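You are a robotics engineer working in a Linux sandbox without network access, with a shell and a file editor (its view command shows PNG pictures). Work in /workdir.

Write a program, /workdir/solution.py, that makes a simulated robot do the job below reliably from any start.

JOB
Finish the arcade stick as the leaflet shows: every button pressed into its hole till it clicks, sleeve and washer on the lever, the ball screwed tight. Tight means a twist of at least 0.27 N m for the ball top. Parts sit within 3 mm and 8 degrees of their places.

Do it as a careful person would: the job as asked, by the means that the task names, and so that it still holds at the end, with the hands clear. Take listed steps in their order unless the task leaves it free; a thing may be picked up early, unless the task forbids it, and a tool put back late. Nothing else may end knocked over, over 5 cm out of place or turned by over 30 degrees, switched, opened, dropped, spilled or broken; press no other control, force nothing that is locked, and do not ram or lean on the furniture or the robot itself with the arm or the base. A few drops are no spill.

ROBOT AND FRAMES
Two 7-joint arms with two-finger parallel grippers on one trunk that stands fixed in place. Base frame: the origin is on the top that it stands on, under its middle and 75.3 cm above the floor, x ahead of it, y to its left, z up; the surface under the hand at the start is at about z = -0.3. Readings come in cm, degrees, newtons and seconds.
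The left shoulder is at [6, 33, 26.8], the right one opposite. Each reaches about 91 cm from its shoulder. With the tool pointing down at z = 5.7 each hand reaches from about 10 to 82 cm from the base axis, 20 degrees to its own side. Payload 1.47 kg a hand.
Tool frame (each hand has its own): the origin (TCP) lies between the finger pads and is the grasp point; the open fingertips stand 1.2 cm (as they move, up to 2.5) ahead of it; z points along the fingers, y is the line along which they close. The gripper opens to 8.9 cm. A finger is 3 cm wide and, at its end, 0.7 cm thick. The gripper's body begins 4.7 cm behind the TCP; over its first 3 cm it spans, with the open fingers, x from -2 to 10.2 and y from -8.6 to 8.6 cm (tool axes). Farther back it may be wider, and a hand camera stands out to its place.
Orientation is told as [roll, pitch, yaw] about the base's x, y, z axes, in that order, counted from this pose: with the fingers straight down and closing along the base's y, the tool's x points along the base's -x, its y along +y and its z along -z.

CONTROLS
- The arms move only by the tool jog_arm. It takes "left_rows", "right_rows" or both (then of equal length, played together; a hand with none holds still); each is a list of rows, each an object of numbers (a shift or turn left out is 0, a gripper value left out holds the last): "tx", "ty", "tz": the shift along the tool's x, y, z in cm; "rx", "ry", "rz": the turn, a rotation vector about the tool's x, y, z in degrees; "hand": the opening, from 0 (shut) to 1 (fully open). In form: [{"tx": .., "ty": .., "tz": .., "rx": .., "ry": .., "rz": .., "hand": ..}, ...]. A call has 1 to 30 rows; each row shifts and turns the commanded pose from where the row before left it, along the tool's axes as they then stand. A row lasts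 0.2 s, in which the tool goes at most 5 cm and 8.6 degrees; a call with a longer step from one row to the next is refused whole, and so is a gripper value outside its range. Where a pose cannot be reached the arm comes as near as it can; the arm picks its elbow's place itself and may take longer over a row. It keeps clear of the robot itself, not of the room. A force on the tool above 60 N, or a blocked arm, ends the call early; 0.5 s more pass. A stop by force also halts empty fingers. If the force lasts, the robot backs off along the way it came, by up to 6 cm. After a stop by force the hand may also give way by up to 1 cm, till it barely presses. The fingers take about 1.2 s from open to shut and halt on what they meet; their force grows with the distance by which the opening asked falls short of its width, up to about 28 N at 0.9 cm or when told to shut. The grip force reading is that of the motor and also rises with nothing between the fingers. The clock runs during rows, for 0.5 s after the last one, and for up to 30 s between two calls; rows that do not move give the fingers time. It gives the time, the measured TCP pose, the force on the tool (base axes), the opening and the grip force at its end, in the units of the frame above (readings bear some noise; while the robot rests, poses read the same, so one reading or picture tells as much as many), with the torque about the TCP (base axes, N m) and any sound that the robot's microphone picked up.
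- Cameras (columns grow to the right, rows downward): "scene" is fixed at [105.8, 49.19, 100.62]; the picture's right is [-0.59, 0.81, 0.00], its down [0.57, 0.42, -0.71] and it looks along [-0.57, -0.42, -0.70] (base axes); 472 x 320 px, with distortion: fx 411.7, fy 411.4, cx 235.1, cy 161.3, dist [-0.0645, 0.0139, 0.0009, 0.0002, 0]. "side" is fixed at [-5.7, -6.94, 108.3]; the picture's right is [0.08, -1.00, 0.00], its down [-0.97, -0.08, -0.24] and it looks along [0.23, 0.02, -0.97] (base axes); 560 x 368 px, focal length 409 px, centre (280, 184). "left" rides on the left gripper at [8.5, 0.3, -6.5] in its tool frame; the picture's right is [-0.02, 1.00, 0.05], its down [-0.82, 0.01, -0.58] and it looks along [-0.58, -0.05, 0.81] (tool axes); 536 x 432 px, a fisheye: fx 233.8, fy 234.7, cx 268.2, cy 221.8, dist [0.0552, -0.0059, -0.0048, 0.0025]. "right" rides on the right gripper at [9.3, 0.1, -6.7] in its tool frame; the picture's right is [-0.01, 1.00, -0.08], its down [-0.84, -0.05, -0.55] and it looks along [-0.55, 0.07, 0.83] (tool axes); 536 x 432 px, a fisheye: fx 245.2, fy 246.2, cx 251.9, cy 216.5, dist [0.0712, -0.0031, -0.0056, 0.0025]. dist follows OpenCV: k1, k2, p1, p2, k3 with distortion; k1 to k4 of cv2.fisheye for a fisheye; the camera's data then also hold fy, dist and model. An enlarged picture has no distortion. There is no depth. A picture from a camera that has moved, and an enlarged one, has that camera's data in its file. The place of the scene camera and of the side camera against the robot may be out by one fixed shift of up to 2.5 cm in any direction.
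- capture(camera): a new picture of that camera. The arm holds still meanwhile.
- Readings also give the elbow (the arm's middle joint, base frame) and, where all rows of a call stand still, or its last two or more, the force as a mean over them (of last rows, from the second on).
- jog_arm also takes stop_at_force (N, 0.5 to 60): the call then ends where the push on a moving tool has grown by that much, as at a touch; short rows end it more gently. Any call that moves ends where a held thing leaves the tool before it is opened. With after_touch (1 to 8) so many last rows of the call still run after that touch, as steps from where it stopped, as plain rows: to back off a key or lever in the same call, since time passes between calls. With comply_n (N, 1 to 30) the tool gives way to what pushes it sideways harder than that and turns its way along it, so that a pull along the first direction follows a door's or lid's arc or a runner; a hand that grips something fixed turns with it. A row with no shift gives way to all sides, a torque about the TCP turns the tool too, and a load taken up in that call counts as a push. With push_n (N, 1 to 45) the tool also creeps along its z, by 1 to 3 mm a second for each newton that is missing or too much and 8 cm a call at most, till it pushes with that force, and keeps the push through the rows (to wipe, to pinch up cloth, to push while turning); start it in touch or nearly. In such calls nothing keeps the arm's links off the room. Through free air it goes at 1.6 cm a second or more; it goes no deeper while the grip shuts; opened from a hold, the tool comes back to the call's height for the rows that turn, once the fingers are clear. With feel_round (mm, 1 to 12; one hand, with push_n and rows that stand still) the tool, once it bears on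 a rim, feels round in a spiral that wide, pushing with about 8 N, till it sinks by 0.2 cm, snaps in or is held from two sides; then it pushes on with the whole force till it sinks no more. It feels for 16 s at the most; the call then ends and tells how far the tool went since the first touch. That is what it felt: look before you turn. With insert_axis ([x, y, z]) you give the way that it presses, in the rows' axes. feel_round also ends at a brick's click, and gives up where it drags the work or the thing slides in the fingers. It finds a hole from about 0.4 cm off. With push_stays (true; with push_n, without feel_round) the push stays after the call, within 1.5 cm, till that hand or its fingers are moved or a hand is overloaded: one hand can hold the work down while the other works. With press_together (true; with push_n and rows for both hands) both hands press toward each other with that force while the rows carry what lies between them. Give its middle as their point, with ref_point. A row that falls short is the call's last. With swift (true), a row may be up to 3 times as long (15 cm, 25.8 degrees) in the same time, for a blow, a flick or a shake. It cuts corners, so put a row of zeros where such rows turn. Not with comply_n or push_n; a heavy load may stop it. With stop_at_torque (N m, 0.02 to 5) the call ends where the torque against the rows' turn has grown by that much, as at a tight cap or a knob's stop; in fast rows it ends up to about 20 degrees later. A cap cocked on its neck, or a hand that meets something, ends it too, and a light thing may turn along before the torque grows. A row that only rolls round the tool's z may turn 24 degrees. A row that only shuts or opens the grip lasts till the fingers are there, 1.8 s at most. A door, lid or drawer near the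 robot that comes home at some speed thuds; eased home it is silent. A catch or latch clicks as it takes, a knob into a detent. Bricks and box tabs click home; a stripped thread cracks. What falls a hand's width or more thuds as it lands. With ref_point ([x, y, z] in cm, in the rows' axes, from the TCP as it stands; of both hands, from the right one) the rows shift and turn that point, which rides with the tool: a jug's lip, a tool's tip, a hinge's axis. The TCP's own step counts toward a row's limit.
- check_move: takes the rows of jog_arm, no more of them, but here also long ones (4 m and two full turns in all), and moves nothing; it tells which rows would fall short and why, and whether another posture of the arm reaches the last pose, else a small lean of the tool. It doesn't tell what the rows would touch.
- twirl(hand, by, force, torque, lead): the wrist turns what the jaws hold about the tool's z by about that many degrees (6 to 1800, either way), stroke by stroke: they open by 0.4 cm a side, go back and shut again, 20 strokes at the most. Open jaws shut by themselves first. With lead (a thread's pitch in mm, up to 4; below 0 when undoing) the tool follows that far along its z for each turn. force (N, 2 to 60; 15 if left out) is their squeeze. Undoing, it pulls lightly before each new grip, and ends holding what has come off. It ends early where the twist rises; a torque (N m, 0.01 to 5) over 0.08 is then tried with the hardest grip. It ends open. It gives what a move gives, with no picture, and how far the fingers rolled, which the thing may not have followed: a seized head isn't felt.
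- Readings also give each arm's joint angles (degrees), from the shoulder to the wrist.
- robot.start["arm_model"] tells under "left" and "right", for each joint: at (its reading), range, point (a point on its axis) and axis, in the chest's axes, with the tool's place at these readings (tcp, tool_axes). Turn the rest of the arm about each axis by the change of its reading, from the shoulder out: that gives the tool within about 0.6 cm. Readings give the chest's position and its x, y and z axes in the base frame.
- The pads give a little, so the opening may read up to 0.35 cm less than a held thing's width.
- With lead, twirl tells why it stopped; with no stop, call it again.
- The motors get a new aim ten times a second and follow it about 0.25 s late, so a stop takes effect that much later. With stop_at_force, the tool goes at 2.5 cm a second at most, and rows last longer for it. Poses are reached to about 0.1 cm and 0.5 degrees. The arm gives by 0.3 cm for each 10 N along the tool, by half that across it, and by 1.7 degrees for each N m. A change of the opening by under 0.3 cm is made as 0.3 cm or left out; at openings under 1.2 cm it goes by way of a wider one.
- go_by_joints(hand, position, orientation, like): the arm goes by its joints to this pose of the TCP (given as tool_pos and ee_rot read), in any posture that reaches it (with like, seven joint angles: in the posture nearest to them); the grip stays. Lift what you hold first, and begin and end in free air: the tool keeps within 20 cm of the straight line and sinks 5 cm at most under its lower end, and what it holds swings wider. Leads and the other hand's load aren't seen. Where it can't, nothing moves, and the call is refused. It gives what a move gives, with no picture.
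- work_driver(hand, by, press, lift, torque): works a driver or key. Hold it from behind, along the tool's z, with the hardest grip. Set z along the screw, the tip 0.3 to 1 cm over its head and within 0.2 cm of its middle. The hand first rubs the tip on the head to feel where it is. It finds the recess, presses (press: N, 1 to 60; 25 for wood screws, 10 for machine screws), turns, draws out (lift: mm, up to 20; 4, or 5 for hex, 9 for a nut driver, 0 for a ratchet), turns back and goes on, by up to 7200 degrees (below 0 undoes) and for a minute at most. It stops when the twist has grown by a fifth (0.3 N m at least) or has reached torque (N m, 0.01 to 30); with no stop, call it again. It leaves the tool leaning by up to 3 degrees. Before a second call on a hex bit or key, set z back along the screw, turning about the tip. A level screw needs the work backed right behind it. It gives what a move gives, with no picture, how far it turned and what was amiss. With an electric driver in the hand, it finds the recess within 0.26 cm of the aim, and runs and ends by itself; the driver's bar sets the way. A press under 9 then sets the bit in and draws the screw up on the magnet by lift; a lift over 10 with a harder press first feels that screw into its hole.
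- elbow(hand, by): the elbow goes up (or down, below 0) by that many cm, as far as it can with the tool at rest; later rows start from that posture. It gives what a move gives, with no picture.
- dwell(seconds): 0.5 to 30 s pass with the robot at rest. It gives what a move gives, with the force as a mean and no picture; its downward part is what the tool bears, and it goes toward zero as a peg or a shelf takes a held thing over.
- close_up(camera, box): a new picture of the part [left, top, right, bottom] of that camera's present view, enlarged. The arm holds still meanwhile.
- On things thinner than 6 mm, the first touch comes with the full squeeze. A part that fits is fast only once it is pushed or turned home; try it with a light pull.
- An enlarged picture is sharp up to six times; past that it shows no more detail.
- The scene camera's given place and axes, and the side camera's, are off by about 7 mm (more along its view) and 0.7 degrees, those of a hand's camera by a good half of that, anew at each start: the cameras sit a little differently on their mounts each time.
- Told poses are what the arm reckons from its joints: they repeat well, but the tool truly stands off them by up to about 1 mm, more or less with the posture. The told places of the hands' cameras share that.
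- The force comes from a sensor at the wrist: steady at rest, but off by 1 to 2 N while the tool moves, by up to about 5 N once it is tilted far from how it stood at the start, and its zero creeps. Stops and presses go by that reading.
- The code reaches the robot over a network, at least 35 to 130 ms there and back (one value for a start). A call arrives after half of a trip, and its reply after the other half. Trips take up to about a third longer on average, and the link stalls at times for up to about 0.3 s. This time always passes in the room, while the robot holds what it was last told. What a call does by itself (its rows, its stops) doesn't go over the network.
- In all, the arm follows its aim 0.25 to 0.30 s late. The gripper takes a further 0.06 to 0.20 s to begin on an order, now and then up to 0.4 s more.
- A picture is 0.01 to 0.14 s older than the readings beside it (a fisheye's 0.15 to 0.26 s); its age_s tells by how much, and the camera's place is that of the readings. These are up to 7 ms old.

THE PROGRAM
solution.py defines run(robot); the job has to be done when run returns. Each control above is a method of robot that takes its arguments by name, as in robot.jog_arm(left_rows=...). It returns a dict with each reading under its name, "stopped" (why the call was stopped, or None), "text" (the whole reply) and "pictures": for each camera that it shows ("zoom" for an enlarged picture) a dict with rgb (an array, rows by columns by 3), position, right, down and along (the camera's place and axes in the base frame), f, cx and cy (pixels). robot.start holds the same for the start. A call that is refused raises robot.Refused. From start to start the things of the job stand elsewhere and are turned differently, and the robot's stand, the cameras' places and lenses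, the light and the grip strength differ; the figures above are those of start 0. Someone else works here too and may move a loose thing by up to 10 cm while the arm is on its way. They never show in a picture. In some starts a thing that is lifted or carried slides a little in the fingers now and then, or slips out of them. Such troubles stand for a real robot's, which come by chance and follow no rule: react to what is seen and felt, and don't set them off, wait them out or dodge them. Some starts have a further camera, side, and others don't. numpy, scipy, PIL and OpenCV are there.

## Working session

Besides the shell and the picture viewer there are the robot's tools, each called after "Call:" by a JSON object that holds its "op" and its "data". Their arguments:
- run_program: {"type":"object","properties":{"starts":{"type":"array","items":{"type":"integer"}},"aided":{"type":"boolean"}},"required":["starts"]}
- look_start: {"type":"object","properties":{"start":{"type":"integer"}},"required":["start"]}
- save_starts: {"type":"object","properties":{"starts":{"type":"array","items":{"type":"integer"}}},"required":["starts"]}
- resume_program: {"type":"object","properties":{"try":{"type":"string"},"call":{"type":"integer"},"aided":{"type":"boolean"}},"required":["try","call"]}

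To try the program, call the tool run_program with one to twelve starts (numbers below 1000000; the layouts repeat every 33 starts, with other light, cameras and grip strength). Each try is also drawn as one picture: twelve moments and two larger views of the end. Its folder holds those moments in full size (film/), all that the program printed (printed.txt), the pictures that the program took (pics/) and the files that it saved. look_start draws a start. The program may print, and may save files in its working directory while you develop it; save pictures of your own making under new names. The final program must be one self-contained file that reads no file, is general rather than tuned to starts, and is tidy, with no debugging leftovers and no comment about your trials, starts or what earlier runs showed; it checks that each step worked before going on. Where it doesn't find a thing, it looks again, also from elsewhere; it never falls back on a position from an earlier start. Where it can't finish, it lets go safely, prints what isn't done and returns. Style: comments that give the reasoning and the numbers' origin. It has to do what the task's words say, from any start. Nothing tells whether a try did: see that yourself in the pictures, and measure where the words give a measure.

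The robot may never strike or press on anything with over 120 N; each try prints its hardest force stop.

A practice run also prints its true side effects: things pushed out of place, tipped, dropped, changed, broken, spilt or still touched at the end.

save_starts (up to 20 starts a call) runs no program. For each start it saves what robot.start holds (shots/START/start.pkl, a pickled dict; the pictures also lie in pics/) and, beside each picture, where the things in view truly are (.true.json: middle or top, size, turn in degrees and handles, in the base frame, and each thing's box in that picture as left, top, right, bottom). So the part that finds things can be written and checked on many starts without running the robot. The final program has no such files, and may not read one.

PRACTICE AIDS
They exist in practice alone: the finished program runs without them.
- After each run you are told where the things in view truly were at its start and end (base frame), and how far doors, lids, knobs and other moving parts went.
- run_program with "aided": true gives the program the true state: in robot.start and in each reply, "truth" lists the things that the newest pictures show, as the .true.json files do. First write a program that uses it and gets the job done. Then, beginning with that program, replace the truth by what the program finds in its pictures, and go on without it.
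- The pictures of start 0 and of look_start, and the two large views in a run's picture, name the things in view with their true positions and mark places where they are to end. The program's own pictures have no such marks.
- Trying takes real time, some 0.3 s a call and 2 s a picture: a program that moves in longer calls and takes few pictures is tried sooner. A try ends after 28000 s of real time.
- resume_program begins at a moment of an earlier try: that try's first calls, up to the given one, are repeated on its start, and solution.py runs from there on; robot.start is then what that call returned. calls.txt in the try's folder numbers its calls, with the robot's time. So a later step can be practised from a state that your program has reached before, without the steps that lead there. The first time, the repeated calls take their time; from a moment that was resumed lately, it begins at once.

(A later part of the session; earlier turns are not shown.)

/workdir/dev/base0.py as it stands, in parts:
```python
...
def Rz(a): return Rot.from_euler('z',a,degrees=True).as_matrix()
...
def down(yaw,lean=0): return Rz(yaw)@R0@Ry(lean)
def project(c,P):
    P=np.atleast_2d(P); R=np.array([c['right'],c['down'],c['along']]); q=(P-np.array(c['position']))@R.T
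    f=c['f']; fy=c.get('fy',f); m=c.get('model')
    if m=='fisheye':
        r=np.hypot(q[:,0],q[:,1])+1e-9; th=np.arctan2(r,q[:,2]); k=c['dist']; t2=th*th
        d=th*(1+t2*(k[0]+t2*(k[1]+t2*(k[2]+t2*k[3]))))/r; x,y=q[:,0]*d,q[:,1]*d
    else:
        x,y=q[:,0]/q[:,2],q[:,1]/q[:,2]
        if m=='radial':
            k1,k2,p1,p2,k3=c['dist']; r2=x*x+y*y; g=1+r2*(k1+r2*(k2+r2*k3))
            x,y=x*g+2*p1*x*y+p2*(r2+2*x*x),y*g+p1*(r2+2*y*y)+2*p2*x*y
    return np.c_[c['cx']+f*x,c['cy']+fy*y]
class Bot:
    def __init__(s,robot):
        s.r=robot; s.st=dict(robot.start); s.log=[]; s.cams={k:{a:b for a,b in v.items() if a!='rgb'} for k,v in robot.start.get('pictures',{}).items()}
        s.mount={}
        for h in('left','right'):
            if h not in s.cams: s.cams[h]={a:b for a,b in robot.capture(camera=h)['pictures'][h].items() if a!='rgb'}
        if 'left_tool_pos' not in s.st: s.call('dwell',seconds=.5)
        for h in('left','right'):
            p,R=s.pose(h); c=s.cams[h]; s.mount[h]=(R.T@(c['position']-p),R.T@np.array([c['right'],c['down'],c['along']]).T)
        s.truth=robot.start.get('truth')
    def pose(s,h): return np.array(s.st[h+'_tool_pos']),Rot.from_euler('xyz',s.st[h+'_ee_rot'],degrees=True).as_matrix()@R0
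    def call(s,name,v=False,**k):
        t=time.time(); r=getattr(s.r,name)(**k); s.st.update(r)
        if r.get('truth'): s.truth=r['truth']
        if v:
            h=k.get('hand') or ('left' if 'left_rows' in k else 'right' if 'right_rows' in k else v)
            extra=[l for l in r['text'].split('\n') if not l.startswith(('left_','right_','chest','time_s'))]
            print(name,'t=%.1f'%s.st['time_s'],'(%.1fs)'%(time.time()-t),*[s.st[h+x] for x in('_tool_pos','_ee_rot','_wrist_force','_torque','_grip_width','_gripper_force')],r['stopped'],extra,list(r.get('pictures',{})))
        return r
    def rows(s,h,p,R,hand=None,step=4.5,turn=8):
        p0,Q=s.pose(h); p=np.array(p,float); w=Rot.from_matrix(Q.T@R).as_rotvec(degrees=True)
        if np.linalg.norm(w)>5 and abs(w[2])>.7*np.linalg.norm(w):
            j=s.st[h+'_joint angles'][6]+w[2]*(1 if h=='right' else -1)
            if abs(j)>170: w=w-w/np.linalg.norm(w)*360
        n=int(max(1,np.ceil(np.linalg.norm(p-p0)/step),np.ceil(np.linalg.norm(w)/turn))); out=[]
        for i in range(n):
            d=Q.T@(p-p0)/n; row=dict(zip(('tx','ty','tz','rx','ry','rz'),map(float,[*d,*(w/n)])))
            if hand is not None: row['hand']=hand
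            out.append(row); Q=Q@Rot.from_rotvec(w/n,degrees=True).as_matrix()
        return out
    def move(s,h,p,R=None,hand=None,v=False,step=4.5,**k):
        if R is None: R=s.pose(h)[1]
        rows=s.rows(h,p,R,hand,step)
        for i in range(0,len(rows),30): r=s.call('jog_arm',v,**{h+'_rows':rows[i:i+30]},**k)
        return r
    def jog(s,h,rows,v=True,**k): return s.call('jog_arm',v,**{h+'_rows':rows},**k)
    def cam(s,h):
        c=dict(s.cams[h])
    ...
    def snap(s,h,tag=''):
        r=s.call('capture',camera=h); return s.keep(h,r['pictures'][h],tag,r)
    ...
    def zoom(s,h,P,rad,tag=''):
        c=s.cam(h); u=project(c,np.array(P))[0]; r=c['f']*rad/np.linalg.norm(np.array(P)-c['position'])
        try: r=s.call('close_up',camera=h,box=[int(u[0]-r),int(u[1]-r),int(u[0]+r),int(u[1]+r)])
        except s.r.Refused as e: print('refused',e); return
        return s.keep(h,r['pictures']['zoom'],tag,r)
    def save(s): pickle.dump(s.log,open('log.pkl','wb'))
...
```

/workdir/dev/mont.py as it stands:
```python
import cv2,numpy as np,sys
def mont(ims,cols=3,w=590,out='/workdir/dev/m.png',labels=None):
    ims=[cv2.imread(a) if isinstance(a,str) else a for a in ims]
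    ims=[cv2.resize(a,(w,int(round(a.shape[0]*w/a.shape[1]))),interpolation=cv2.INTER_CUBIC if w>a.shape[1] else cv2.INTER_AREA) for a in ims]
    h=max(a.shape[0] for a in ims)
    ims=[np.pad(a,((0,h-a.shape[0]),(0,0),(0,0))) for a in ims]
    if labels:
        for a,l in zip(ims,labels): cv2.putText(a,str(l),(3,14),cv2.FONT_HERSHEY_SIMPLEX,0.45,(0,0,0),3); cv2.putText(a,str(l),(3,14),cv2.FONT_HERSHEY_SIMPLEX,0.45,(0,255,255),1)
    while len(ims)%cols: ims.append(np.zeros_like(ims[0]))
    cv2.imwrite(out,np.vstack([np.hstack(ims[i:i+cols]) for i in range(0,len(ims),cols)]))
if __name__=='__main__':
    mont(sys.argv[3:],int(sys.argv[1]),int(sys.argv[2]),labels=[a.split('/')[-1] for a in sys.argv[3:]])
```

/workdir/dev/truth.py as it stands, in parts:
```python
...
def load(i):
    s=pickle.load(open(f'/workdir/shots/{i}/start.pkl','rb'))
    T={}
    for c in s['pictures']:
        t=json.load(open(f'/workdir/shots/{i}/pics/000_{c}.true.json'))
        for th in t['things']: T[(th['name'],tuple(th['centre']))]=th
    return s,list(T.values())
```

View /workdir/dev/m.png

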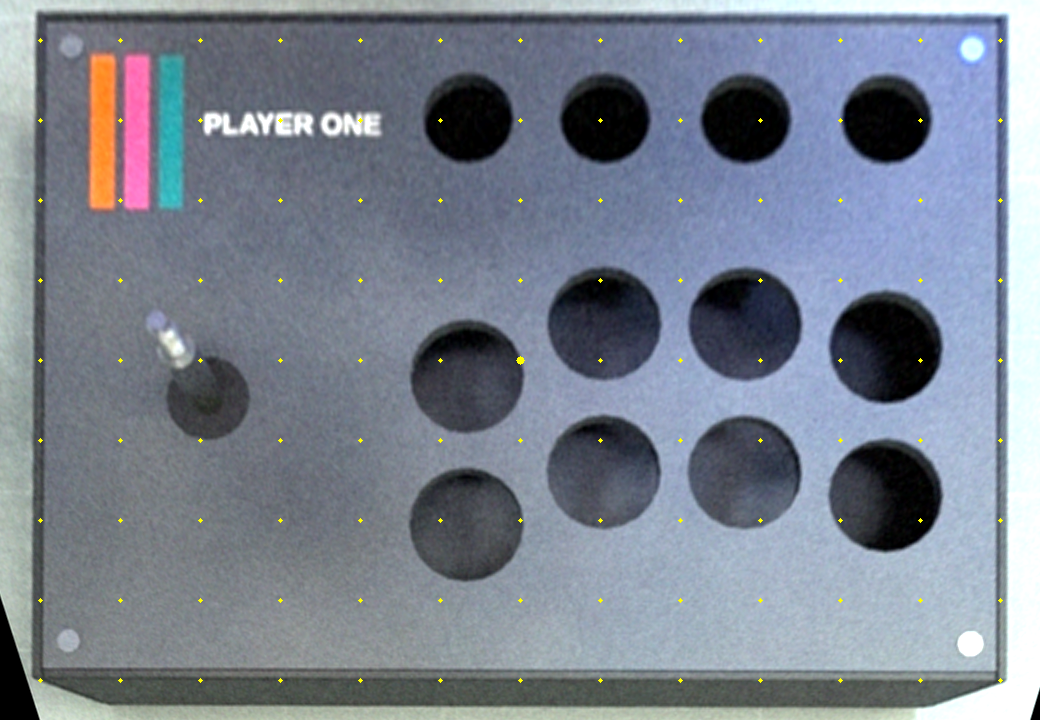

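```bash
cd /workdir; cat > dev/ba0.py <<'E'
import sys; sys.path.insert(0,'/workdir/dev')
from base0 import *; from mont import mont
from scipy.optimize import least_squares
np.set_printoptions(precision=3,suppress=True,linewidth=160)
def fixed(c,fix,off=-0.5,fs=0):
    R=np.array([c['right'],c['down'],c['along']]); d=dict(c); d['position']=c['position']+R.T@fix[:3]
    d['right'],d['down'],d['along']=Rot.from_rotvec(fix[3:6],degrees=True).as_matrix()@R
    d['cx']=c['cx']+off; d['cy']=c['cy']+off; d['f']=c['f']*(1+fs); d['fy']=c.get('fy',c['f'])*(1+fs)
    return d
def edges(c,P,N,reach,pol):
    img=c.setdefault('_b',None)
    img=cv2.GaussianBlur(c['rgb'].astype('f4'),(0,0),0.8)
    uv=project(c,P); T=np.cross(N,[0,0,1]); d=project(c,P+.01*T)-uv; d/=np.linalg.norm(d,axis=1)[:,None]; n=d[:,::-1]*[1,-1]
    n*=np.sign(((project(c,P+.01*N)-uv)*n).sum(1))[:,None]
    st=np.arange(-reach-1,reach+1.01,.5)
    S=sum(cv2.remap(img,(uv[:,None]+st[None,:,None]*n[:,None]+k*d[:,None]).astype('f4'),None,cv2.INTER_LINEAR) for k in(-1,0,1))/3
    G=S[:,2:]-S[:,:-2]; M=np.where(pol[:,None]==0,np.linalg.norm(G,axis=2)/1.7,G.mean(2)*pol[:,None])
    k=M[:,1:-1].argmax(1)+1; i=np.arange(len(k)); a,b,e=M[i,k-1],M[i,k],M[i,k+1]
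    t=st[k+1]+.25*np.clip((a-e)/(a-2*b+e-1e-6),-1,1)
    H,W=img.shape[:2]; ok=(b>2.5)&(b>=a)&(b>=e)&(uv.min(1)>reach+2)&(uv[:,0]<W-reach-3)&(uv[:,1]<H-reach-3)
    return uv+t[:,None]*n,n,ok,b
H0=np.array([[-1.3,6.05],[2.1,6.05],[5.65,6.05],[9.15,6.05],[-1.3,-.4],[2.1,.9],[5.65,.9],[9.15,.33],[-1.3,-4.1],[2.1,-2.8],[5.65,-2.8],[9.15,-3.37],[-7.8,-.92]])
def model(m):
    H=m[:26].reshape(13,2); P=[];N=[];pol=[]
    a=np.linspace(0,2*np.pi,24,endpoint=False); ring=np.c_[np.cos(a),np.sin(a),0*a]
    for i,h in enumerate(H): P.append(np.r_[h,0]+ring*m[26+(i>=4)+(i==12)]); N.append(ring); pol+=[1]*24
    def rect(x0,x1,y0,y1,nx,ny,p):
        for (A,B,n,k) in(((x0,y0),(x1,y0),(0,-1),nx),((x0,y1),(x1,y1),(0,1),nx),((x0,y0),(x0,y1),(-1,0),ny),((x1,y0),(x1,y1),(1,0),ny)):
            t=(np.arange(k)+.5)/k; P.append(np.c_[np.outer(1-t,A)+np.outer(t,B),0*t]); N.append(np.tile([*n,0.],(k,1))); pol.extend([p]*k)
    for j in range(3): rect(m[29]+j*m[30],m[29]+j*m[30]+m[31],m[32],m[33],1,6,0)
    rect(-m[34],m[34],-m[35],m[35],24,16,1)
    return np.vstack(P),np.vstack(N),np.array(pol)
m0=np.r_[H0.ravel(),1.1,1.4,1.03,-10.75,.86,.62,3.78,7.62,12.2,8.4]
def run(V,x0,free=True):
    x=x0.copy()
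    def world(x):
        P,N,pol=model(x[12:]); R=Rz(x[3]); return P@R.T+x[:3],N@R.T,pol
    for reach in (10,6,3,2,2):
        P,N,pol=world(x); obs=[]
        for c in V:
            d=fixed(c,x[4:10],x[10],x[11]); q,n,ok,b=edges(d,P,N,max(1.5,reach*c['f']/450),pol)
            ok[-80:]&=((d['position']-P[-80:])*N[-80:]).sum(1)<-1
            obs.append((q,n,ok,np.minimum(b/8,1)))
        def res(x):
            P=world(x)[0]
            return np.concatenate([((project(fixed(c,x[4:10],x[10],x[11]),P[ok])-q[ok])*n[ok]).sum(1)*w[ok] for c,(q,n,ok,w) in zip(V,obs)]+[x[4:10]*.5,[x[11]*(1 if free else 1e4)],(x[12:]-m0)*(30 if reach>5 else .1),[(x[10]+.5)*(30 if reach>5 else .1)]])
        r=least_squares(res,x,loss='soft_l1',f_scale=.3); x=r.x
        print(reach,np.median(abs(r.fun)),x[:12])
    P=world(x)[0]
    for c,(q,n,ok,w) in zip(V,obs):
        f=lambda d:((project(fixed(c,x[4:10],x[10],x[11]),P[ok]+d)-q[ok])*n[ok]).sum(1)*w[ok]
        r=least_squares(f,np.zeros(3),loss='soft_l1',f_scale=.3); print(ok.sum(),r.x,np.median(abs(r.fun)).round(3),end=' | ')
    return x
if __name__=='__main__':
    L=pickle.load(open('/workdir/runs/005_start3/log.pkl','rb'))
    x=run(L[:16],np.r_[53.35,5.7,4.35,94,np.zeros(6),-.5,0,m0],False)
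    print(); print(x[12:38].reshape(13,2)); print(x[38:]); np.save('/workdir/dev/x3.npy',x)
E
python3 dev/ba0.py
```

```text
10 0.48382525218892936 [53.295  5.631  4.747 93.915 -0.016 -0.157 -0.46   0.159  0.084  0.08  -0.991  0.   ]
6 0.446536889219035 [53.301  5.632  4.697 93.945 -0.033 -0.179 -0.454  0.125  0.052  0.093 -1.066  0.   ]
3 0.43400192318702807 [53.292  5.63   4.721 93.961 -0.023 -0.165 -0.452  0.136  0.067  0.12  -1.03   0.   ]
2 0.4223878038726857 [53.291  5.631  4.694 93.926 -0.027 -0.174 -0.445  0.124  0.057  0.1   -1.043  0.   ]
2 0.41714027587203906 [53.292  5.631  4.679 93.917 -0.031 -0.182 -0.443  0.119  0.053  0.093 -1.065  0.   ]
413 [-0.079 -0.039 -0.073] 0.235 | 389 [-0.075  0.001 -0.088] 0.306 | 429 [-0.035 -0.002  0.042] 0.177 | 402 [-0.014 -0.015  0.021] 0.189 | 410 [0.014 0.051 0.029] 0.26 | 409 [0.006 0.028 0.014] 0.195 | 432 [-0.002 -0.035  0.028] 0.146 | 427 [ 0.032 -0.025  0.06 ] 0.254 | 402 [ 0.051 -0.023  0.017] 0.327 | 330 [0.056 0.082 0.042] 0.308 | 425 [ 0.038  0.023 -0.049] 0.195 | 418 [ 0.044  0.042 -0.005] 0.236 | 41 [0.129 0.02  0.085] 0.551 | 62 [ 0.022 -0.009  0.01 ] 0.422 | 55 [-0.001  0.004 -0.045] 0.533 | 366 [-0.008 -0.021  0.027] 0.275 | 
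[[-1.33   5.719]
 [ 2.087  5.728]
 [ 5.613  5.727]
 [ 9.137  5.739]
 [-1.326 -0.748]
 [ 2.1    0.583]
 [ 5.617  0.581]
 [ 9.142  0.016]
 [-1.33  -4.452]
 [ 2.095 -3.128]
 [ 5.618 -3.129]
 [ 9.141 -3.696]
 [-7.776 -1.368]]
[  1.095   1.397   1.035 -10.779   0.723   0.844   3.378   7.265  12.175   8.38 ]
```

```bash
cd /workdir; python3 - <<'E'
import re
s=open('dev/base0.py').read()
s=s.replace("        s.truth=robot.start.get('truth')\n","        s.truth=robot.start.get('truth'); s.cmd={h:s.pose(h) for h in s.mount}\n")
s=s.replace("p0,Q=s.pose(h); p=np.array(p,float); w=","p0,Q=s.cmd[h]; p=np.array(p,float); w=")
s=s.replace("""        if R is None: R=s.pose(h)[1]
        rows=s.rows(h,p,R,hand,step)
        for i in range(0,len(rows),30): r=s.call('jog_arm',v,**{h+'_rows':rows[i:i+30]},**k)
        return r
    def jog(s,h,rows,v=True,**k): return s.call('jog_arm',v,**{h+'_rows':rows},**k)
""","""        if R is None: R=s.cmd[h][1]
        rows=s.rows(h,p,R,hand,step)+[{'tz':0}]*k.pop('rest',0)
        for i in range(0,len(rows),30):
            r=s.jog(h,rows[i:i+30],v,**k)
            if r['stopped']: break
        return r
    def jog(s,h,rows,v=True,**k):
        r=s.call('jog_arm',v,**{h+'_rows':rows},**k); p,R=s.cmd[h]; p0=p
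        for w in rows:
            p=p+R@[w.get(a,0) for a in('tx','ty','tz')]; R=R@Rot.from_rotvec([w.get(a,0) for a in('rx','ry','rz')],degrees=True).as_matrix()
        s.cmd[h]=(p,R)
        if 'push_n' in k or 'comply_n' in k or 'stop_at_torque' in k: s.cmd[h]=s.pose(h)
        elif r['stopped']:
            d=(p-p0)/(np.linalg.norm(p-p0)+1e-9); s.cmd[h]=(p0+d*(d@(s.pose(h)[0]-p0)),R)
        return r
""")
s=s.replace("and not l.startswith","")
s=s.replace("not l.startswith(('left_','right_','chest','time_s'))","not l.startswith(('left_','right_','chest','time_s','left joints','right joints','stopped in'))")
s=s.replace("r['stopped'],extra,list(r.get('pictures',{})))","(r['stopped'] or '')[:75],extra or '')")
s=s.replace("box=[int(u[0]-r),int(u[1]-r),int(u[0]+r),int(u[1]+r)]","box=[int(a) for a in np.clip([u[0]-r,u[1]-r,u[0]+r,u[1]+r],0,[536,432]*2 if h in s.mount else [472,320]*2 if h=='scene' else [560,368]*2)]")
open('dev/base0.py','w').write(s)
E
cat dev/base0.py - > solution.py <<'E'
H=np.array([[-1.33,5.73],[2.09,5.73],[5.615,5.73],[9.14,5.73],[-1.33,-.748],[2.1,.582],[5.617,.582],[9.14,.016],[-1.33,-4.452],[2.095,-3.128],[5.618,-3.129],[9.141,-3.696],[-7.776,-1.368]])
def run(robot):
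    b=Bot(robot); T=b.truth; h='left'
    top=np.array([53.29,5.63,4.45]); Rc=Rz(93.92); W=lambda i: top+Rc@[*H[i],0]
    b.move(h,b.pose(h)[0]*[1,1,0]+[0,0,33])
    for yaw,z,lean in [(94,15,0),(184,15,0),(274,15,0),(184,15,25),(184,16,-15),(120,15,25)]:
        R=down(yaw,lean); p=top*[1,1,0]+[0,0,z]+down(yaw)[:,0]*(0 if lean==0 else 6 if lean<0 else -4)
        b.move(h,p,R,v=True,rest=2); print('  want',p.round(2)); c=b.snap(h,'case'); print(c['position']); c=b.zoom(h,top,13,'case'); print(c['position'])
    R=down(184)
    def inhand(tag):
        p,Q=b.pose(h); b.zoom(h,p+Q@[0,0,2.8],3.2,tag)
    for P,i,w,err in (((50,24.8),1,2.5,0),((53.4,28.2),4,3.1,0),((68.2,32.2),9,3.1,.2)):
        R=down(184-90)
        b.move(h,[*P,14],R,hand=(w+1.4)/8.9); b.move(h,[*P,1.6+2.45],R,rest=1); inhand('pre')
        b.jog(h,[{'hand':(w-1)/8.9}]); b.move(h,[*P,14],R,rest=2,v=True); inhand('held')
        X=W(i)+[err,0,0]; b.move(h,[*X[:2],14],R); b.move(h,X+[0,0,4.05+.5],R,rest=2,v=True); inhand('above'); b.zoom('scene',X+[0,0,2],6)
        print([t for t in b.truth if np.hypot(*(np.array(t['centre'])-X)[:2])<1])
        b.move(h,X+[0,0,4.05-1.45],R,v=True,step=.12,stop_at_force=4)
        if err and b.pose(h)[0][2]>X[2]+3.5: b.jog(h,[{'tz':0}]*3,push_n=8,feel_round=4)
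        inhand('in'); b.zoom('scene',X+[0,0,2],6)
        print([t for t in b.truth if np.hypot(*(np.array(t['centre'])-X)[:2])<1])
        b.jog(h,[{'hand':(w+.4)/8.9}]); b.move(h,X+[0,0,6],R); b.jog(h,[{'hand':0}]); b.zoom(h,X,3.2,'released')
        print([t for t in b.truth if np.hypot(*(np.array(t['centre'])-X)[:2])<1])
        b.move(h,W(i)+[0,0,2.4],R,v=True,step=.2,stop_at_force=3)
        for k in range(14):
            b.jog(h,[{'tz':.12}])
            if b.st[h+'_wrist_force'][2]>42: break
        b.move(h,X+[0,0,6],R,rest=2); b.zoom(h,X,3.2,'pressed')
        print([t for t in b.truth if np.hypot(*(np.array(t['centre'])-X)[:2])<1])
        b.move(h,[*X[:2],14],R)
    b.save()
E
```

```text
(no output)
```

Call:
{"op": "run_program", "data": {"starts": [3], "aided": true}}

```text
start 3: the program ran to its end; ended at 150 s after 125 calls; force stops 1, the hardest at 61 N; side effects: none; picture: runs/006_start3/film.png
truly, at the start (base frame, cm): arcade stick case middle [53.3, 5.7, 3.8], turned 94.0 degrees; shaft sleeve middle [68.1, 36.7, 1.1], turned 82.0 degrees; dust washer middle [43.2, 27.9, 1.3], turned -99.0 degrees; large red pushbutton middle [53.4, 28.2, 1.3], turned 57.0 degrees; large yellow pushbutton middle [40.0, -26.4, 0.4], turned -167.0 degrees; large green pushbutton middle [46.0, -23.2, 1.3], turned 138.0 degrees; large blue pushbutton middle [70.0, 2.9, 1.3], turned 56.0 degrees; large blue pushbutton middle [58.2, 38.9, 1.3], turned -144.0 degrees; large red pushbutton middle [68.2, 32.2, 1.3], turned -24.0 degrees; large yellow pushbutton middle [69.7, -15.8, 1.3], turned -83.0 degrees; large green pushbutton middle [51.9, -29.6, 0.4], turned -148.0 degrees; small white pushbutton middle [54.5, -11.6, 1.3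], turned 97.0 degrees; small orange pushbutton middle [50.0, 24.8, 1.3], turned 145.0 degrees; small orange pushbutton middle [71.7, 17.0, 0.4], turned -138.0 degrees; small white pushbutton middle [47.2, -13.2, 1.3], turned -13.0 degrees; ball top middle [50.7, 41.7, 0.7], turned 86.0 degrees
truly, at the end (base frame, cm): arcade stick case middle [53.4, 5.6, 3.8], turned 94.0 degrees; shaft sleeve middle [68.2, 36.6, 1.1], turned 82.0 degrees; dust washer middle [43.3, 27.9, 1.3], turned -99.0 degrees; large red pushbutton middle [53.4, 28.1, 1.3], turned 57.0 degrees; large yellow pushbutton middle [40.0, -26.4, 0.4], turned -167.0 degrees; large green pushbutton middle [46.0, -23.3, 1.3], turned 138.0 degrees; large blue pushbutton middle [70.1, 2.9, 1.3], turned 56.0 degrees; large blue pushbutton middle [58.2, 38.9, 1.3], turned -144.0 degrees; large red pushbutton middle [68.3, 32.1, 1.3], turned -24.0 degrees; large yellow pushbutton middle [69.8, -15.9, 1.3], turned -83.0 degrees; large green pushbutton middle [51.9, -29.6, 0.4], turned -148.0 degrees; small white pushbutton middle [54.6, -11.7, 1.3], turned 97.0 degrees; small orange pushbutton middle [50.0, 24.8, 1.3], turned 146.0 degrees; small orange pushbutton middle [71.7, 17.0, 0.4], turned -138.0 degrees; small white pushbutton middle [47.3, -13.3, 1.3], turned -13.0 degrees; ball top middle [50.7, 41.7, 0.7], turned 86.0 degrees
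far: 1, the hardest at 61 N']
jog_arm t=131.4 (1.2s) [56.34, 7.91, 10.09] [0.0, 0.1, 93.8] [-0.3, 0.2, -0.2] [-0.02, -0.04, 0.01] 0.0 21.0  ['stops so far: 1, the hardest at 61 N']
[]
jog_arm t=135.9 (5.2s) [56.16, 7.93, 6.82] [0.0, 0.0, 93.8] [-0.2, 0.2, 0.4] [0.0, 0.01, 0.02] 0.0 21.5 stopped in row 19 (left hand): the force on the tool changed by as much as  ['stops so far: 1, the hardest at 61 N']
jog_arm t=136.7 (1.9s) [56.17, 7.93, 6.82] [-0.1, 0.0, 93.8] [-0.2, 0.5, 2.3] [0.03, 0.04, 0.03] 0.0 20.9  ['stops so far: 1, the hardest at 61 N']
jog_arm t=137.6 (1.8s) [56.17, 7.93, 6.82] [0.0, 0.0, 93.8] [-1.3, 1.5, 4.6] [-0.05, 0.06, 0.0] 0.0 21.3  ['stops so far: 1, the hardest at 61 N']
jog_arm t=138.3 (1.7s) [56.17, 7.92, 6.82] [0.0, 0.0, 93.8] [-2.6, 2.4, 6.7] [-0.05, 0.08, -0.01] 0.0 20.8  ['stops so far: 1, the hardest at 61 N']
jog_arm t=139.1 (1.7s) [56.18, 7.92, 6.82] [0.0, 0.0, 93.7] [-3.7, 2.7, 10.4] [0.21, 0.14, 0.03] 0.0 21.5  ['stops so far: 1, the hardest at 61 N']
jog_arm t=139.9 (1.7s) [56.2, 7.91, 6.82] [0.0, 0.0, 93.7] [-5.3, 4.8, 12.7] [-0.09, 0.18, -0.06] 0.0 21.2  ['stops so far: 1, the hardest at 61 N']
jog_arm t=140.8 (1.7s) [56.21, 7.91, 6.82] [0.0, -0.1, 93.7] [-6.1, 5.7, 15.1] [-0.1, 0.2, -0.06] 0.0 21.2  ['stops so far: 1, the hardest at 61 N']
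jog_arm t=141.6 (1.6s) [56.23, 7.92, 6.83] [0.0, 0.0, 93.7] [-7.1, 6.3, 17.0] [-0.09, 0.24, -0.08] 0.0 21.6  ['stops so far: 1, the hardest at 61 N']
jog_arm t=142.4 (1.5s) [56.24, 7.92, 6.83] [-0.1, 0.0, 93.7] [-5.1, 3.8, 17.3] [0.32, 0.2, 0.0] 0.0 21.4  ['stops so far: 1, the hardest at 61 N']
jog_arm t=143.2 (1.7s) [56.25, 7.91, 6.83] [-0.1, 0.0, 93.7] [-6.0, 4.7, 20.2] [0.37, 0.24, 0.01] 0.0 20.7  ['stops so far: 1, the hardest at 61 N']
jog_arm t=144.0 (1.7s) [56.26, 7.91, 6.83] [-0.1, -0.1, 93.7] [-8.8, 8.3, 23.8] [-0.14, 0.27, -0.08] 0.0 21.3  ['stops so far: 1, the hardest at 61 N']
jog_arm t=144.8 (1.5s) [56.27, 7.9, 6.83] [-0.1, 0.0, 93.7] [-7.6, 5.7, 24.0] [0.48, 0.29, 0.01] 0.0 21.3  ['stops so far: 1, the hardest at 61 N']
jog_arm t=145.6 (1.5s) [56.29, 7.89, 6.83] [-0.1, -0.1, 93.7] [-10.3, 9.8, 28.0] [-0.17, 0.32, -0.09] 0.0 21.2  ['stops so far: 1, the hardest at 61 N']
jog_arm t=146.4 (1.8s) [56.31, 7.88, 6.83] [-0.1, -0.1, 93.7] [-11.1, 10.8, 29.9] [-0.17, 0.36, -0.1] 0.0 21.4  ['stops so far: 1, the hardest at 61 N']
jog_arm t=147.2 (1.7s) [56.33, 7.87, 6.83] [-0.1, 0.0, 93.6] [-11.2, 8.9, 32.6] [0.62, 0.47, 0.03] 0.0 21.2  ['stops so far: 1, the hardest at 61 N']
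[]
```

```bash
cd /workdir; cut -c1-200 runs/006_start3/printed.txt | head -32; P=runs/006_start3/pics; ls $P | grep zoom.png | tr '\n' ' '; python3 dev/mont.py 4 400 $(ls $P/*zoom.png | sed -n '7,10p;15,18p')
```

```text
jog_arm t=4.4 (2.5s) [53.24, 5.66, 14.97] [0.1, -0.2, 93.9] [-0.1, 0.3, 0.0] [-0.04, -0.01, 0.0] 8.89 0.1  
  want [53.29  5.63 15.  ]
[54.27 -3.56 21.19]
[54.27 -3.56 21.18]
jog_arm t=8.0 (2.6s) [53.25, 5.65, 15.04] [-0.1, 0.2, -176.0] [0.0, 0.0, -0.1] [-0.01, 0.0, 0.0] 8.89 0.0  
  want [53.29  5.63 15.  ]
[62.38  6.65 21.34]
[62.38  6.65 21.35]
jog_arm t=11.6 (2.7s) [53.26, 5.61, 15.0] [0.1, 0.1, -86.0] [-0.1, 0.0, 0.1] [0.0, -0.02, 0.0] 8.89 0.1  
  want [53.29  5.63 15.  ]
[52.23 14.76 21.28]
[52.23 14.76 21.28]
jog_arm t=15.4 (3.0s) [51.58, 5.48, 15.02] [5.3, 10.5, -123.0] [-0.1, 0.0, 0.1] [0.0, -0.01, 0.0] 8.89 0.0  ['left hand out of reach, approached as far as the arm can: row 6 (row 6: the arm would meet
  want [49.3   5.35 15.  ]
[55.12 12.68 22.79]
[55.12 12.68 22.78]
jog_arm t=17.5 (1.8s) [57.22, 13.69, 13.42] [5.8, -29.7, -126.7] [0.3, 0.3, 0.1] [-0.02, 0.03, -0.03] 8.89 0.1  
  want [59.28  6.05 16.  ]
[63.01 23.19 14.25]
[63.01 23.19 14.25]
jog_arm t=20.7 (3.4s) [49.81, 9.32, 14.1] [16.6, 22.1, 178.1] [0.1, 0.3, 0.5] [-0.03, 0.05, -0.03] 8.89 0.1  
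  want [51.29  9.09 15.  ]
[56.2  11.26 23.02]
[56.21 11.26 23.02]
jog_arm t=25.1 (1.5s) [35.92, 15.13, 2.21] [14.6, 5.3, 145.9] [0.3, 0.1, 0.1] [-0.01, 0.03, -0.01] 1.51 0.0  
jog_arm t=26.8 (1.6s) [36.69, 17.67, 11.86] [14.6, 5.3, 146.0] [0.3, 0.0, 0.0] [0.0, 0.03, -0.02] 1.51 0.0  
jog_arm t=29.9 (1.1s) [48.38, 3.77, 9.43] [14.6, 4.9, 145.9] [0.2, 0.1, 0.2] [0.0, 0.02, -0.02] 1.51 0.1  
[]
jog_arm t=34.0 (3.2s) [48.32, 3.25, 7.7] [14.6, 4.9, 145.9] [0.1, 0.2, 0.1] [-0.02, 0.01, 0.0] 1.51 0.1  
[]
jog_arm t=35.4 (0.9s) [48.34, 3.26, 7.7] [14.6, 4.9, 145.9] [0.2, 0.2, 0.1] [-0.02, 0.02, -0.01] 2.92 0.1  
jog_arm t=37.5 (1.0s) [48.56, 4.19, 10.95] [14.6, 5.0, 146.0] [0.1, 0.2, -0.1] [-0.03, 0.02, -0.01] 0.0 21.4  
004_zoom.png 008_zoom.png 011_zoom.png 015_zoom.png 018_zoom.png 022_zoom.png 025_zoom.png 029_zoom.png 032_zoom.png 033_zoom.png 036_zoom.png 037_zoom.png 041_zoom.png 061_zoom.png 066_zoom.png 069_zoom.png 073_zoom.png 074_zoom.png 076_zoom.png 077_zoom.png 082_zoom.png 102_zoom.png 107_zoom.png 110_zoom.png 114_zoom.png 115_zoom.png 120_zoom.png 121_zoom.png 125_zoom.png 144_zoom.png 
```

View /workdir/dev/m.png

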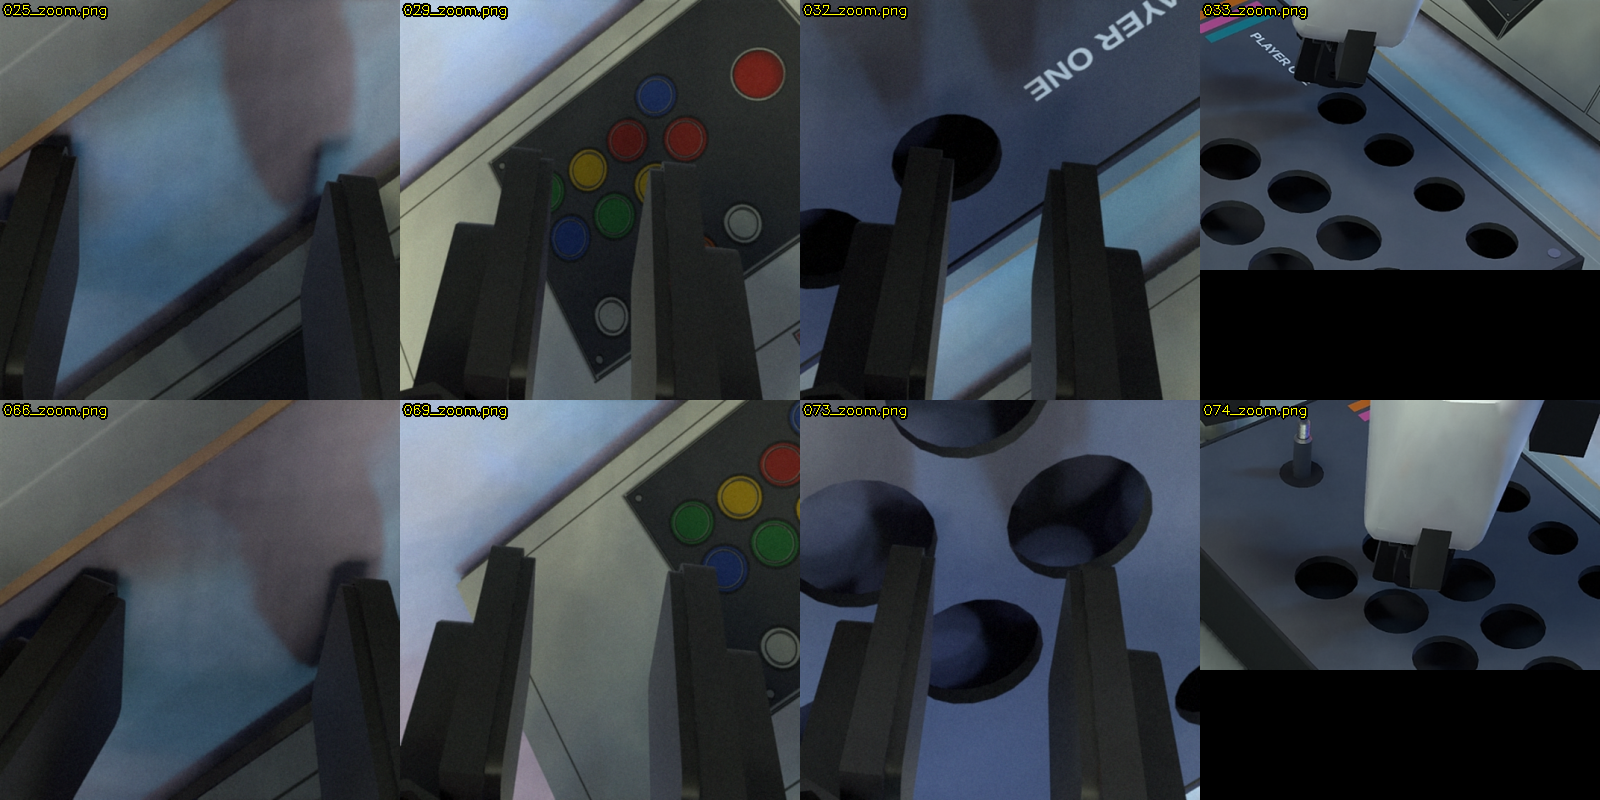

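```bash
cd /workdir; grep -m1 "out of reach" runs/006_start3/printed.txt | cut -c100-900
python3 - <<'E'
s=open('/workdir/dev/base0.py').read()
s=s.replace("""s.cmd[h]=(p0+d*(d@(s.pose(h)[0]-p0)),R)
""","""s.cmd[h]=(p0+d*(d@(s.pose(h)[0]-p0)),R)
        if 'out of reach' in r['text']: print([l for l in r['text'].split('\\n') if 'out of reach' in l]); s.cmd[h]=s.pose(h)
""")
open('/workdir/dev/base0.py','w').write(s)
t=open('/workdir/solution.py').read()
t=t[t.index('H=np.array([[-1.33'):]
t=t.replace("    b.move(h,b.pose(h)[0]*[1,1,0]+[0,0,33])\n","    b.move('right',[40,-35,38]); b.move(h,b.pose(h)[0]*[1,1,0]+[0,0,33])\n")
t=t.replace("for k in range(14):\n            b.jog(h,[{'tz':.12}])","for k in range(8):\n            b.jog(h,[{'tz':.22}])")
open('/workdir/solution.py','w').write(s+t)
E
```

```text
.89 0.0  ['left hand out of reach, approached as far as the arm can: row 6 (row 6: the arm would meet the other arm; short by 0.3 cm and 7.0 degrees)']
```

Call:
{"op": "run_program", "data": {"starts": [3], "aided": true}}

```text
start 3: the program ran to its end; ended at 112 s after 107 calls; force stops 0; side effects: none; picture: runs/007_start3/film.png
truly, at the start (base frame, cm): arcade stick case middle [53.3, 5.7, 3.8], turned 94.0 degrees; shaft sleeve middle [68.1, 36.7, 1.1], turned 82.0 degrees; dust washer middle [43.2, 27.9, 1.3], turned -99.0 degrees; large red pushbutton middle [53.4, 28.2, 1.3], turned 57.0 degrees; large yellow pushbutton middle [40.0, -26.4, 0.4], turned -167.0 degrees; large green pushbutton middle [46.0, -23.2, 1.3], turned 138.0 degrees; large blue pushbutton middle [70.0, 2.9, 1.3], turned 56.0 degrees; large blue pushbutton middle [58.2, 38.9, 1.3], turned -144.0 degrees; large red pushbutton middle [68.2, 32.2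, 1.3], turned -24.0 degrees; large yellow pushbutton middle [69.7, -15.8, 1.3], turned -83.0 degrees; large green pushbutton middle [51.9, -29.6, 0.4], turned -148.0 degrees; small white pushbutton middle [54.5, -11.6, 1.3], turned 97.0 degrees; small orange pushbutton middle [50.0, 24.8, 1.3], turned 145.0 degrees; small orange pushbutton middle [71.7, 17.0, 0.4], turned -138.0 degrees; small white pushbutton middle [47.2, -13.2, 1.3], turned -13.0 degrees; ball top middle [50.7, 41.7, 0.7], turned 86.0 degrees
truly, at the end (base frame, cm): arcade stick case middle [53.4, 5.6, 3.8], turned 94.0 degrees; shaft sleeve middle [68.2, 36.6, 1.1], turned 82.0 degrees; dust washer middle [43.3, 27.9, 1.3], turned -99.0 degrees; large red pushbutton middle [54.3, 4.3, 3.9], turned 60.0 degrees; large yellow pushbutton middle [40.0, -26.4, 0.4], turned -167.0 degrees; large green pushbutton middle [46.0, -23.2, 1.3], turned 138.0 degrees; large blue pushbutton middle [70.1, 2.9, 1.3], turned 56.0 degrees; large blue pushbutton middle [58.2, 38.9, 1.3], turned -144.0 degrees; large red pushbutton middle [56.4, 7.9, 3.9], turned -27.0 degrees; large yellow pushbutton middle [69.8, -15.9, 1.3], turned -83.0 degrees; large green pushbutton middle [51.9, -29.6, 0.4], turned -148.0 degrees; small white pushbutton middle [54.6, -11.6, 1.3], turned 97.0 degrees; small orange pushbutton middle [47.5, 7.3, 3.9], turned 151.0 degrees; small orange pushbutton middle [71.7, 17.0, 0.4], turned -138.0 degrees; small white pushbutton middle [47.2, -13.3, 1.3], turned -13.0 degrees; ball top middle [50.7, 41.7, 0.7], turned 86.0 degrees
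s) [54.1, 4.36, 7.62] [0.1, 0.1, 93.9] [-15.6, 8.1, 30.5] [0.24, 0.35, 0.0] 0.0 22.0  ['heard: snap']
[{'name': 'large red pushbutton', 'centre': [54.2, 4.3, 3.9], 'size': [3.1, 3.1, 2.6], 'yaw': 60.0, 'tilt': 0, 'foot_top_z': [2.6, 5.2]}]
jog_arm t=86.3 (1.9s) [68.13, 32.2, 4.02] [0.1, 0.1, 93.8] [-0.2, -0.1, 0.4] [-0.01, -0.02, 0.01] 3.1 23.5  
jog_arm t=88.1 (2.6s) [68.13, 32.21, 14.05] [0.1, 0.1, 93.8] [-0.1, -0.2, -0.1] [0.03, -0.01, 0.01] 3.1 23.0  
jog_arm t=91.4 (2.0s) [56.37, 7.95, 9.01] [0.1, 0.1, 93.8] [0.0, 0.1, 0.0] [-0.01, -0.01, 0.01] 3.1 23.3  
[{'name': 'large red pushbutton', 'centre': [56.4, 7.9, 6.3], 'size': [3.1, 3.1, 2.6], 'yaw': -25.0, 'tilt': 0, 'foot_top_z': [5.0, 7.6]}]
jog_arm t=95.6 (6.1s) [56.41, 7.95, 7.17] [0.1, 0.1, 93.8] [0.1, 0.1, 0.0] [-0.01, 0.01, 0.01] 3.1 22.7  
[{'name': 'large red pushbutton', 'centre': [56.4, 8.0, 4.5], 'size': [3.1, 3.1, 2.6], 'yaw': -25.0, 'tilt': 0, 'foot_top_z': [3.2, 5.8]}]
jog_arm t=97.3 (1.5s) [56.41, 7.95, 7.17] [0.1, 0.1, 93.8] [0.0, 0.1, 0.0] [-0.01, 0.0, 0.01] 3.46 0.1  
jog_arm t=99.5 (1.1s) [56.35, 7.97, 10.54] [0.0, 0.1, 93.8] [0.0, 0.0, -0.1] [0.0, 0.0, 0.01] 0.0 22.7  
[{'name': 'large red pushbutton', 'centre': [56.4, 7.9, 4.0], 'size': [3.1, 3.1, 2.6], 'yaw': -27.0, 'tilt': 0, 'foot_top_z': [2.7, 5.3]}]
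jog_arm t=103.5 (4.6s) [56.23, 7.91, 7.75] [0.0, 0.1, 93.8] [-0.1, 0.2, 0.5] [0.01, 0.0, 0.01] 0.0 22.0 stopped in row 17 (left hand): the force on the tool changed by as much as  
jog_arm t=104.3 (1.9s) [56.25, 7.89, 7.74] [0.0, 0.2, 93.8] [-1.2, 0.5, 3.8] [0.02, 0.03, 0.01] 0.0 22.3  
jog_arm t=105.1 (1.8s) [56.26, 7.88, 7.73] [0.0, 0.2, 93.8] [-3.6, 1.4, 7.6] [0.06, 0.09, 0.02] 0.0 21.9  
jog_arm t=106.0 (1.8s) [56.27, 7.88, 7.72] [0.1, 0.2, 93.8] [-6.0, 2.4, 11.6] [0.08, 0.13, 0.01] 0.0 22.4  
jog_arm t=106.8 (1.8s) [56.27, 7.88, 7.72] [-0.1, 0.2, 93.8] [-5.9, 2.3, 14.4] [0.09, 0.15, 0.01] 0.0 22.0  
jog_arm t=107.6 (1.9s) [56.2, 7.89, 7.63] [0.0, 0.2, 93.8] [-8.7, 3.0, 18.5] [0.13, 0.23, 0.03] 0.0 21.8  ['heard: snap']
jog_arm t=108.4 (2.0s) [56.22, 7.88, 7.62] [0.1, 0.2, 93.8] [-12.1, 4.7, 23.1] [0.17, 0.29, 0.01] 0.0 22.2  
jog_arm t=109.2 (2.1s) [56.24, 7.88, 7.62] [0.1, 0.2, 93.8] [-14.0, 5.5, 26.9] [0.19, 0.35, -0.01] 0.0 22.1  
jog_arm t=110.0 (2.1s) [56.25, 7.88, 7.62] [0.0, 0.2, 93.8] [-14.1, 5.2, 29.6] [0.21, 0.35, 0.0] 0.0 21.7  
[{'name': 'large red pushbutton', 'centre': [56.4, 7.9, 3.9], 'size': [3.1, 3.1, 2.6], 'yaw': -27.0, 'tilt': 0, 'foot_top_z': [2.6, 5.2]}]
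```

```bash
cd /workdir; D=$(ls -d runs/* | tail -1); cut -c1-190 $D/printed.txt | tail -n +25 | head -38; P=$D/pics; python3 dev/mont.py 4 400 $(ls $P/*zoom.png | sed -n '15,22p')
```

```text
jog_arm t=27.7 (2.0s) [49.95, 24.81, 4.0] [0.0, -0.1, 93.9] [-0.1, 0.0, 0.3] [0.0, -0.01, 0.0] 2.56 25.5  
jog_arm t=29.4 (2.3s) [49.96, 24.82, 14.01] [0.0, -0.1, 93.9] [0.1, 0.1, 0.0] [-0.01, 0.02, 0.01] 2.56 26.2  
jog_arm t=32.4 (2.0s) [47.44, 7.36, 9.01] [0.0, -0.1, 93.9] [-0.1, 0.1, 0.0] [-0.02, -0.01, 0.0] 2.56 25.5  
[{'name': 'small orange pushbutton', 'centre': [47.4, 7.4, 6.3], 'size': [2.5, 2.5, 2.6], 'yaw': 146.0, 'tilt': 0, 'foot_top_z': [5.0, 7.6]}]
jog_arm t=36.6 (7.0s) [47.42, 7.37, 7.14] [-0.2, -0.1, 93.9] [2.1, -0.2, 0.0] [-0.02, -0.07, 0.01] 2.56 25.6  
[{'name': 'small orange pushbutton', 'centre': [47.4, 7.4, 4.5], 'size': [2.5, 2.5, 2.6], 'yaw': 146.0, 'tilt': 0, 'foot_top_z': [3.2, 5.8]}]
jog_arm t=38.0 (1.5s) [47.34, 7.37, 7.11] [-0.2, -0.1, 93.9] [0.1, 0.0, 0.1] [0.0, 0.02, 0.0] 2.92 0.0  
jog_arm t=40.2 (1.1s) [47.37, 7.37, 10.58] [-0.2, -0.1, 93.9] [0.3, 0.1, -0.1] [-0.01, 0.05, 0.0] 0.0 20.7  
[{'name': 'small orange pushbutton', 'centre': [47.5, 7.3, 4.0], 'size': [2.5, 2.5, 2.6], 'yaw': 151.0, 'tilt': 0, 'foot_top_z': [2.7, 5.3]}]
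jog_arm t=44.1 (4.4s) [47.42, 7.33, 7.75] [-0.2, -0.1, 93.9] [-0.3, 0.1, 1.0] [-0.01, 0.01, 0.01] 0.0 20.7 stopped in row 16 (left hand): the force on the tool changed by as much as  
jog_arm t=44.9 (2.0s) [47.43, 7.32, 7.74] [-0.2, 0.0, 93.9] [-1.7, 1.0, 4.6] [0.02, 0.05, 0.0] 0.0 21.9  
jog_arm t=45.8 (2.0s) [47.43, 7.32, 7.73] [-0.3, 0.1, 93.9] [-2.1, 1.3, 8.3] [0.03, 0.07, 0.01] 0.0 22.2  
jog_arm t=46.6 (1.9s) [47.44, 7.32, 7.72] [-0.3, 0.0, 93.9] [-4.1, 2.5, 12.8] [0.08, 0.11, 0.0] 0.0 22.0  
jog_arm t=47.4 (1.8s) [47.44, 7.32, 7.71] [-0.2, 0.1, 93.9] [-6.1, 3.8, 17.4] [0.1, 0.15, 0.0] 0.0 21.9  
jog_arm t=48.2 (1.8s) [47.45, 7.36, 7.69] [-0.2, 0.1, 93.9] [-7.7, 4.9, 21.4] [0.12, 0.19, 0.0] 0.0 22.1  
jog_arm t=49.0 (2.1s) [47.43, 7.36, 7.59] [-0.1, 0.0, 93.9] [-10.6, 6.2, 25.8] [0.17, 0.22, 0.0] 0.0 21.9  ['heard: snap']
jog_arm t=49.8 (2.0s) [47.46, 7.36, 7.58] [0.1, 0.0, 93.9] [-14.0, 8.5, 32.1] [0.22, 0.31, 0.0] 0.0 21.7  
jog_arm t=50.6 (2.1s) [47.47, 7.36, 7.58] [0.0, 0.1, 93.9] [-14.5, 8.6, 35.7] [0.22, 0.33, 0.01] 0.0 22.5  
[{'name': 'small orange pushbutton', 'centre': [47.5, 7.3, 3.9], 'size': [2.5, 2.5, 2.6], 'yaw': 151.0, 'tilt': 0, 'foot_top_z': [2.6, 5.2]}]
jog_arm t=57.2 (2.1s) [53.32, 28.21, 3.97] [0.0, 0.0, 93.8] [-0.3, 0.1, 0.3] [-0.02, -0.01, 0.01] 3.13 24.4  
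jog_arm t=58.8 (2.3s) [53.41, 28.23, 13.97] [0.0, 0.0, 93.8] [-0.2, 0.2, -0.2] [-0.02, -0.03, 0.0] 3.13 24.1  
jog_arm t=62.1 (1.8s) [54.01, 4.33, 8.97] [0.0, 0.0, 93.8] [0.0, 0.1, 0.0] [-0.01, -0.01, 0.01] 3.13 24.3  
[{'name': 'large red pushbutton', 'centre': [54.0, 4.3, 6.3], 'size': [3.1, 3.1, 2.6], 'yaw': 57.0, 'tilt': 0, 'foot_top_z': [5.0, 7.6]}]
jog_arm t=65.2 (4.8s) [54.15, 4.44, 7.88] [-0.2, -0.1, 93.9] [3.0, 0.3, -0.8] [0.01, -0.11, 0.01] 3.13 24.5 stopped in row 12 (left hand): the force on the tool changed by as much as  
[{'name': 'large red pushbutton', 'centre': [54.2, 4.4, 5.2], 'size': [3.1, 3.1, 2.6], 'yaw': 57.0, 'tilt': 0, 'foot_top_z': [3.9, 6.5]}]
jog_arm t=66.4 (1.1s) [53.98, 4.39, 7.98] [-0.2, -0.1, 93.9] [0.1, 0.1, 0.1] [-0.01, 0.01, 0.01] 3.49 0.2  
jog_arm t=68.6 (1.3s) [54.03, 4.38, 10.54] [-0.2, -0.1, 93.9] [0.0, -0.1, 0.0] [0.01, 0.01, 0.0] 0.0 22.8  
[{'name': 'large red pushbutton', 'centre': [54.2, 4.3, 4.0], 'size': [3.1, 3.1, 2.6], 'yaw': 59.0, 'tilt': 0, 'foot_top_z': [2.7, 5.3]}]
jog_arm t=72.5 (4.2s) [54.08, 4.36, 7.72] [-0.2, -0.1, 93.9] [-0.4, 0.3, 0.7] [-0.01, 0.0, 0.0] 0.0 22.4 stopped in row 16 (left hand): the force on the tool changed by as much as  
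jog_arm t=73.3 (1.8s) [54.1, 4.34, 7.72] [-0.2, -0.1, 93.9] [-1.3, 0.7, 3.8] [0.01, 0.03, 0.0] 0.0 22.1  
jog_arm t=74.1 (1.6s) [54.1, 4.34, 7.71] [-0.3, 0.0, 93.9] [-1.9, 0.9, 7.0] [0.01, 0.04, 0.01] 0.0 22.3  
jog_arm t=74.9 (1.8s) [54.1, 4.34, 7.7] [-0.3, 0.0, 93.9] [-3.9, 1.9, 10.6] [0.04, 0.08, 0.01] 0.0 21.7  
jog_arm t=75.7 (1.9s) [54.11, 4.34, 7.7] [-0.3, 0.0, 93.9] [-5.8, 2.9, 14.5] [0.1, 0.14, 0.0] 0.0 22.0  
jog_arm t=76.5 (1.9s) [54.12, 4.34, 7.69] [-0.2, 0.0, 93.9] [-9.0, 4.5, 20.3] [0.1, 0.19, -0.01] 0.0 21.7  
jog_arm t=77.3 (1.8s) [54.12, 4.34, 7.68] [-0.2, 0.0, 93.8] [-10.8, 5.4, 24.2] [0.15, 0.25, -0.01] 0.0 22.7  
jog_arm t=78.2 (2.0s) [54.13, 4.34, 7.71] [-0.2, 0.1, 93.8] [-12.9, 6.5, 27.8] [0.15, 0.3, -0.01] 0.0 22.2  
jog_arm t=79.0 (2.2s) [54.1, 4.36, 7.62] [0.1, 0.1, 93.9] [-15.6, 8.1, 30.5] [0.24, 0.35, 0.0] 0.0 22.0  ['heard: snap']
[{'name': 'large red pushbutton', 'centre': [54.2, 4.3, 3.9], 'size': [3.1, 3.1, 2.6], 'yaw': 60.0, 'tilt': 0, 'foot_top_z': [2.6, 5.2]}]
```

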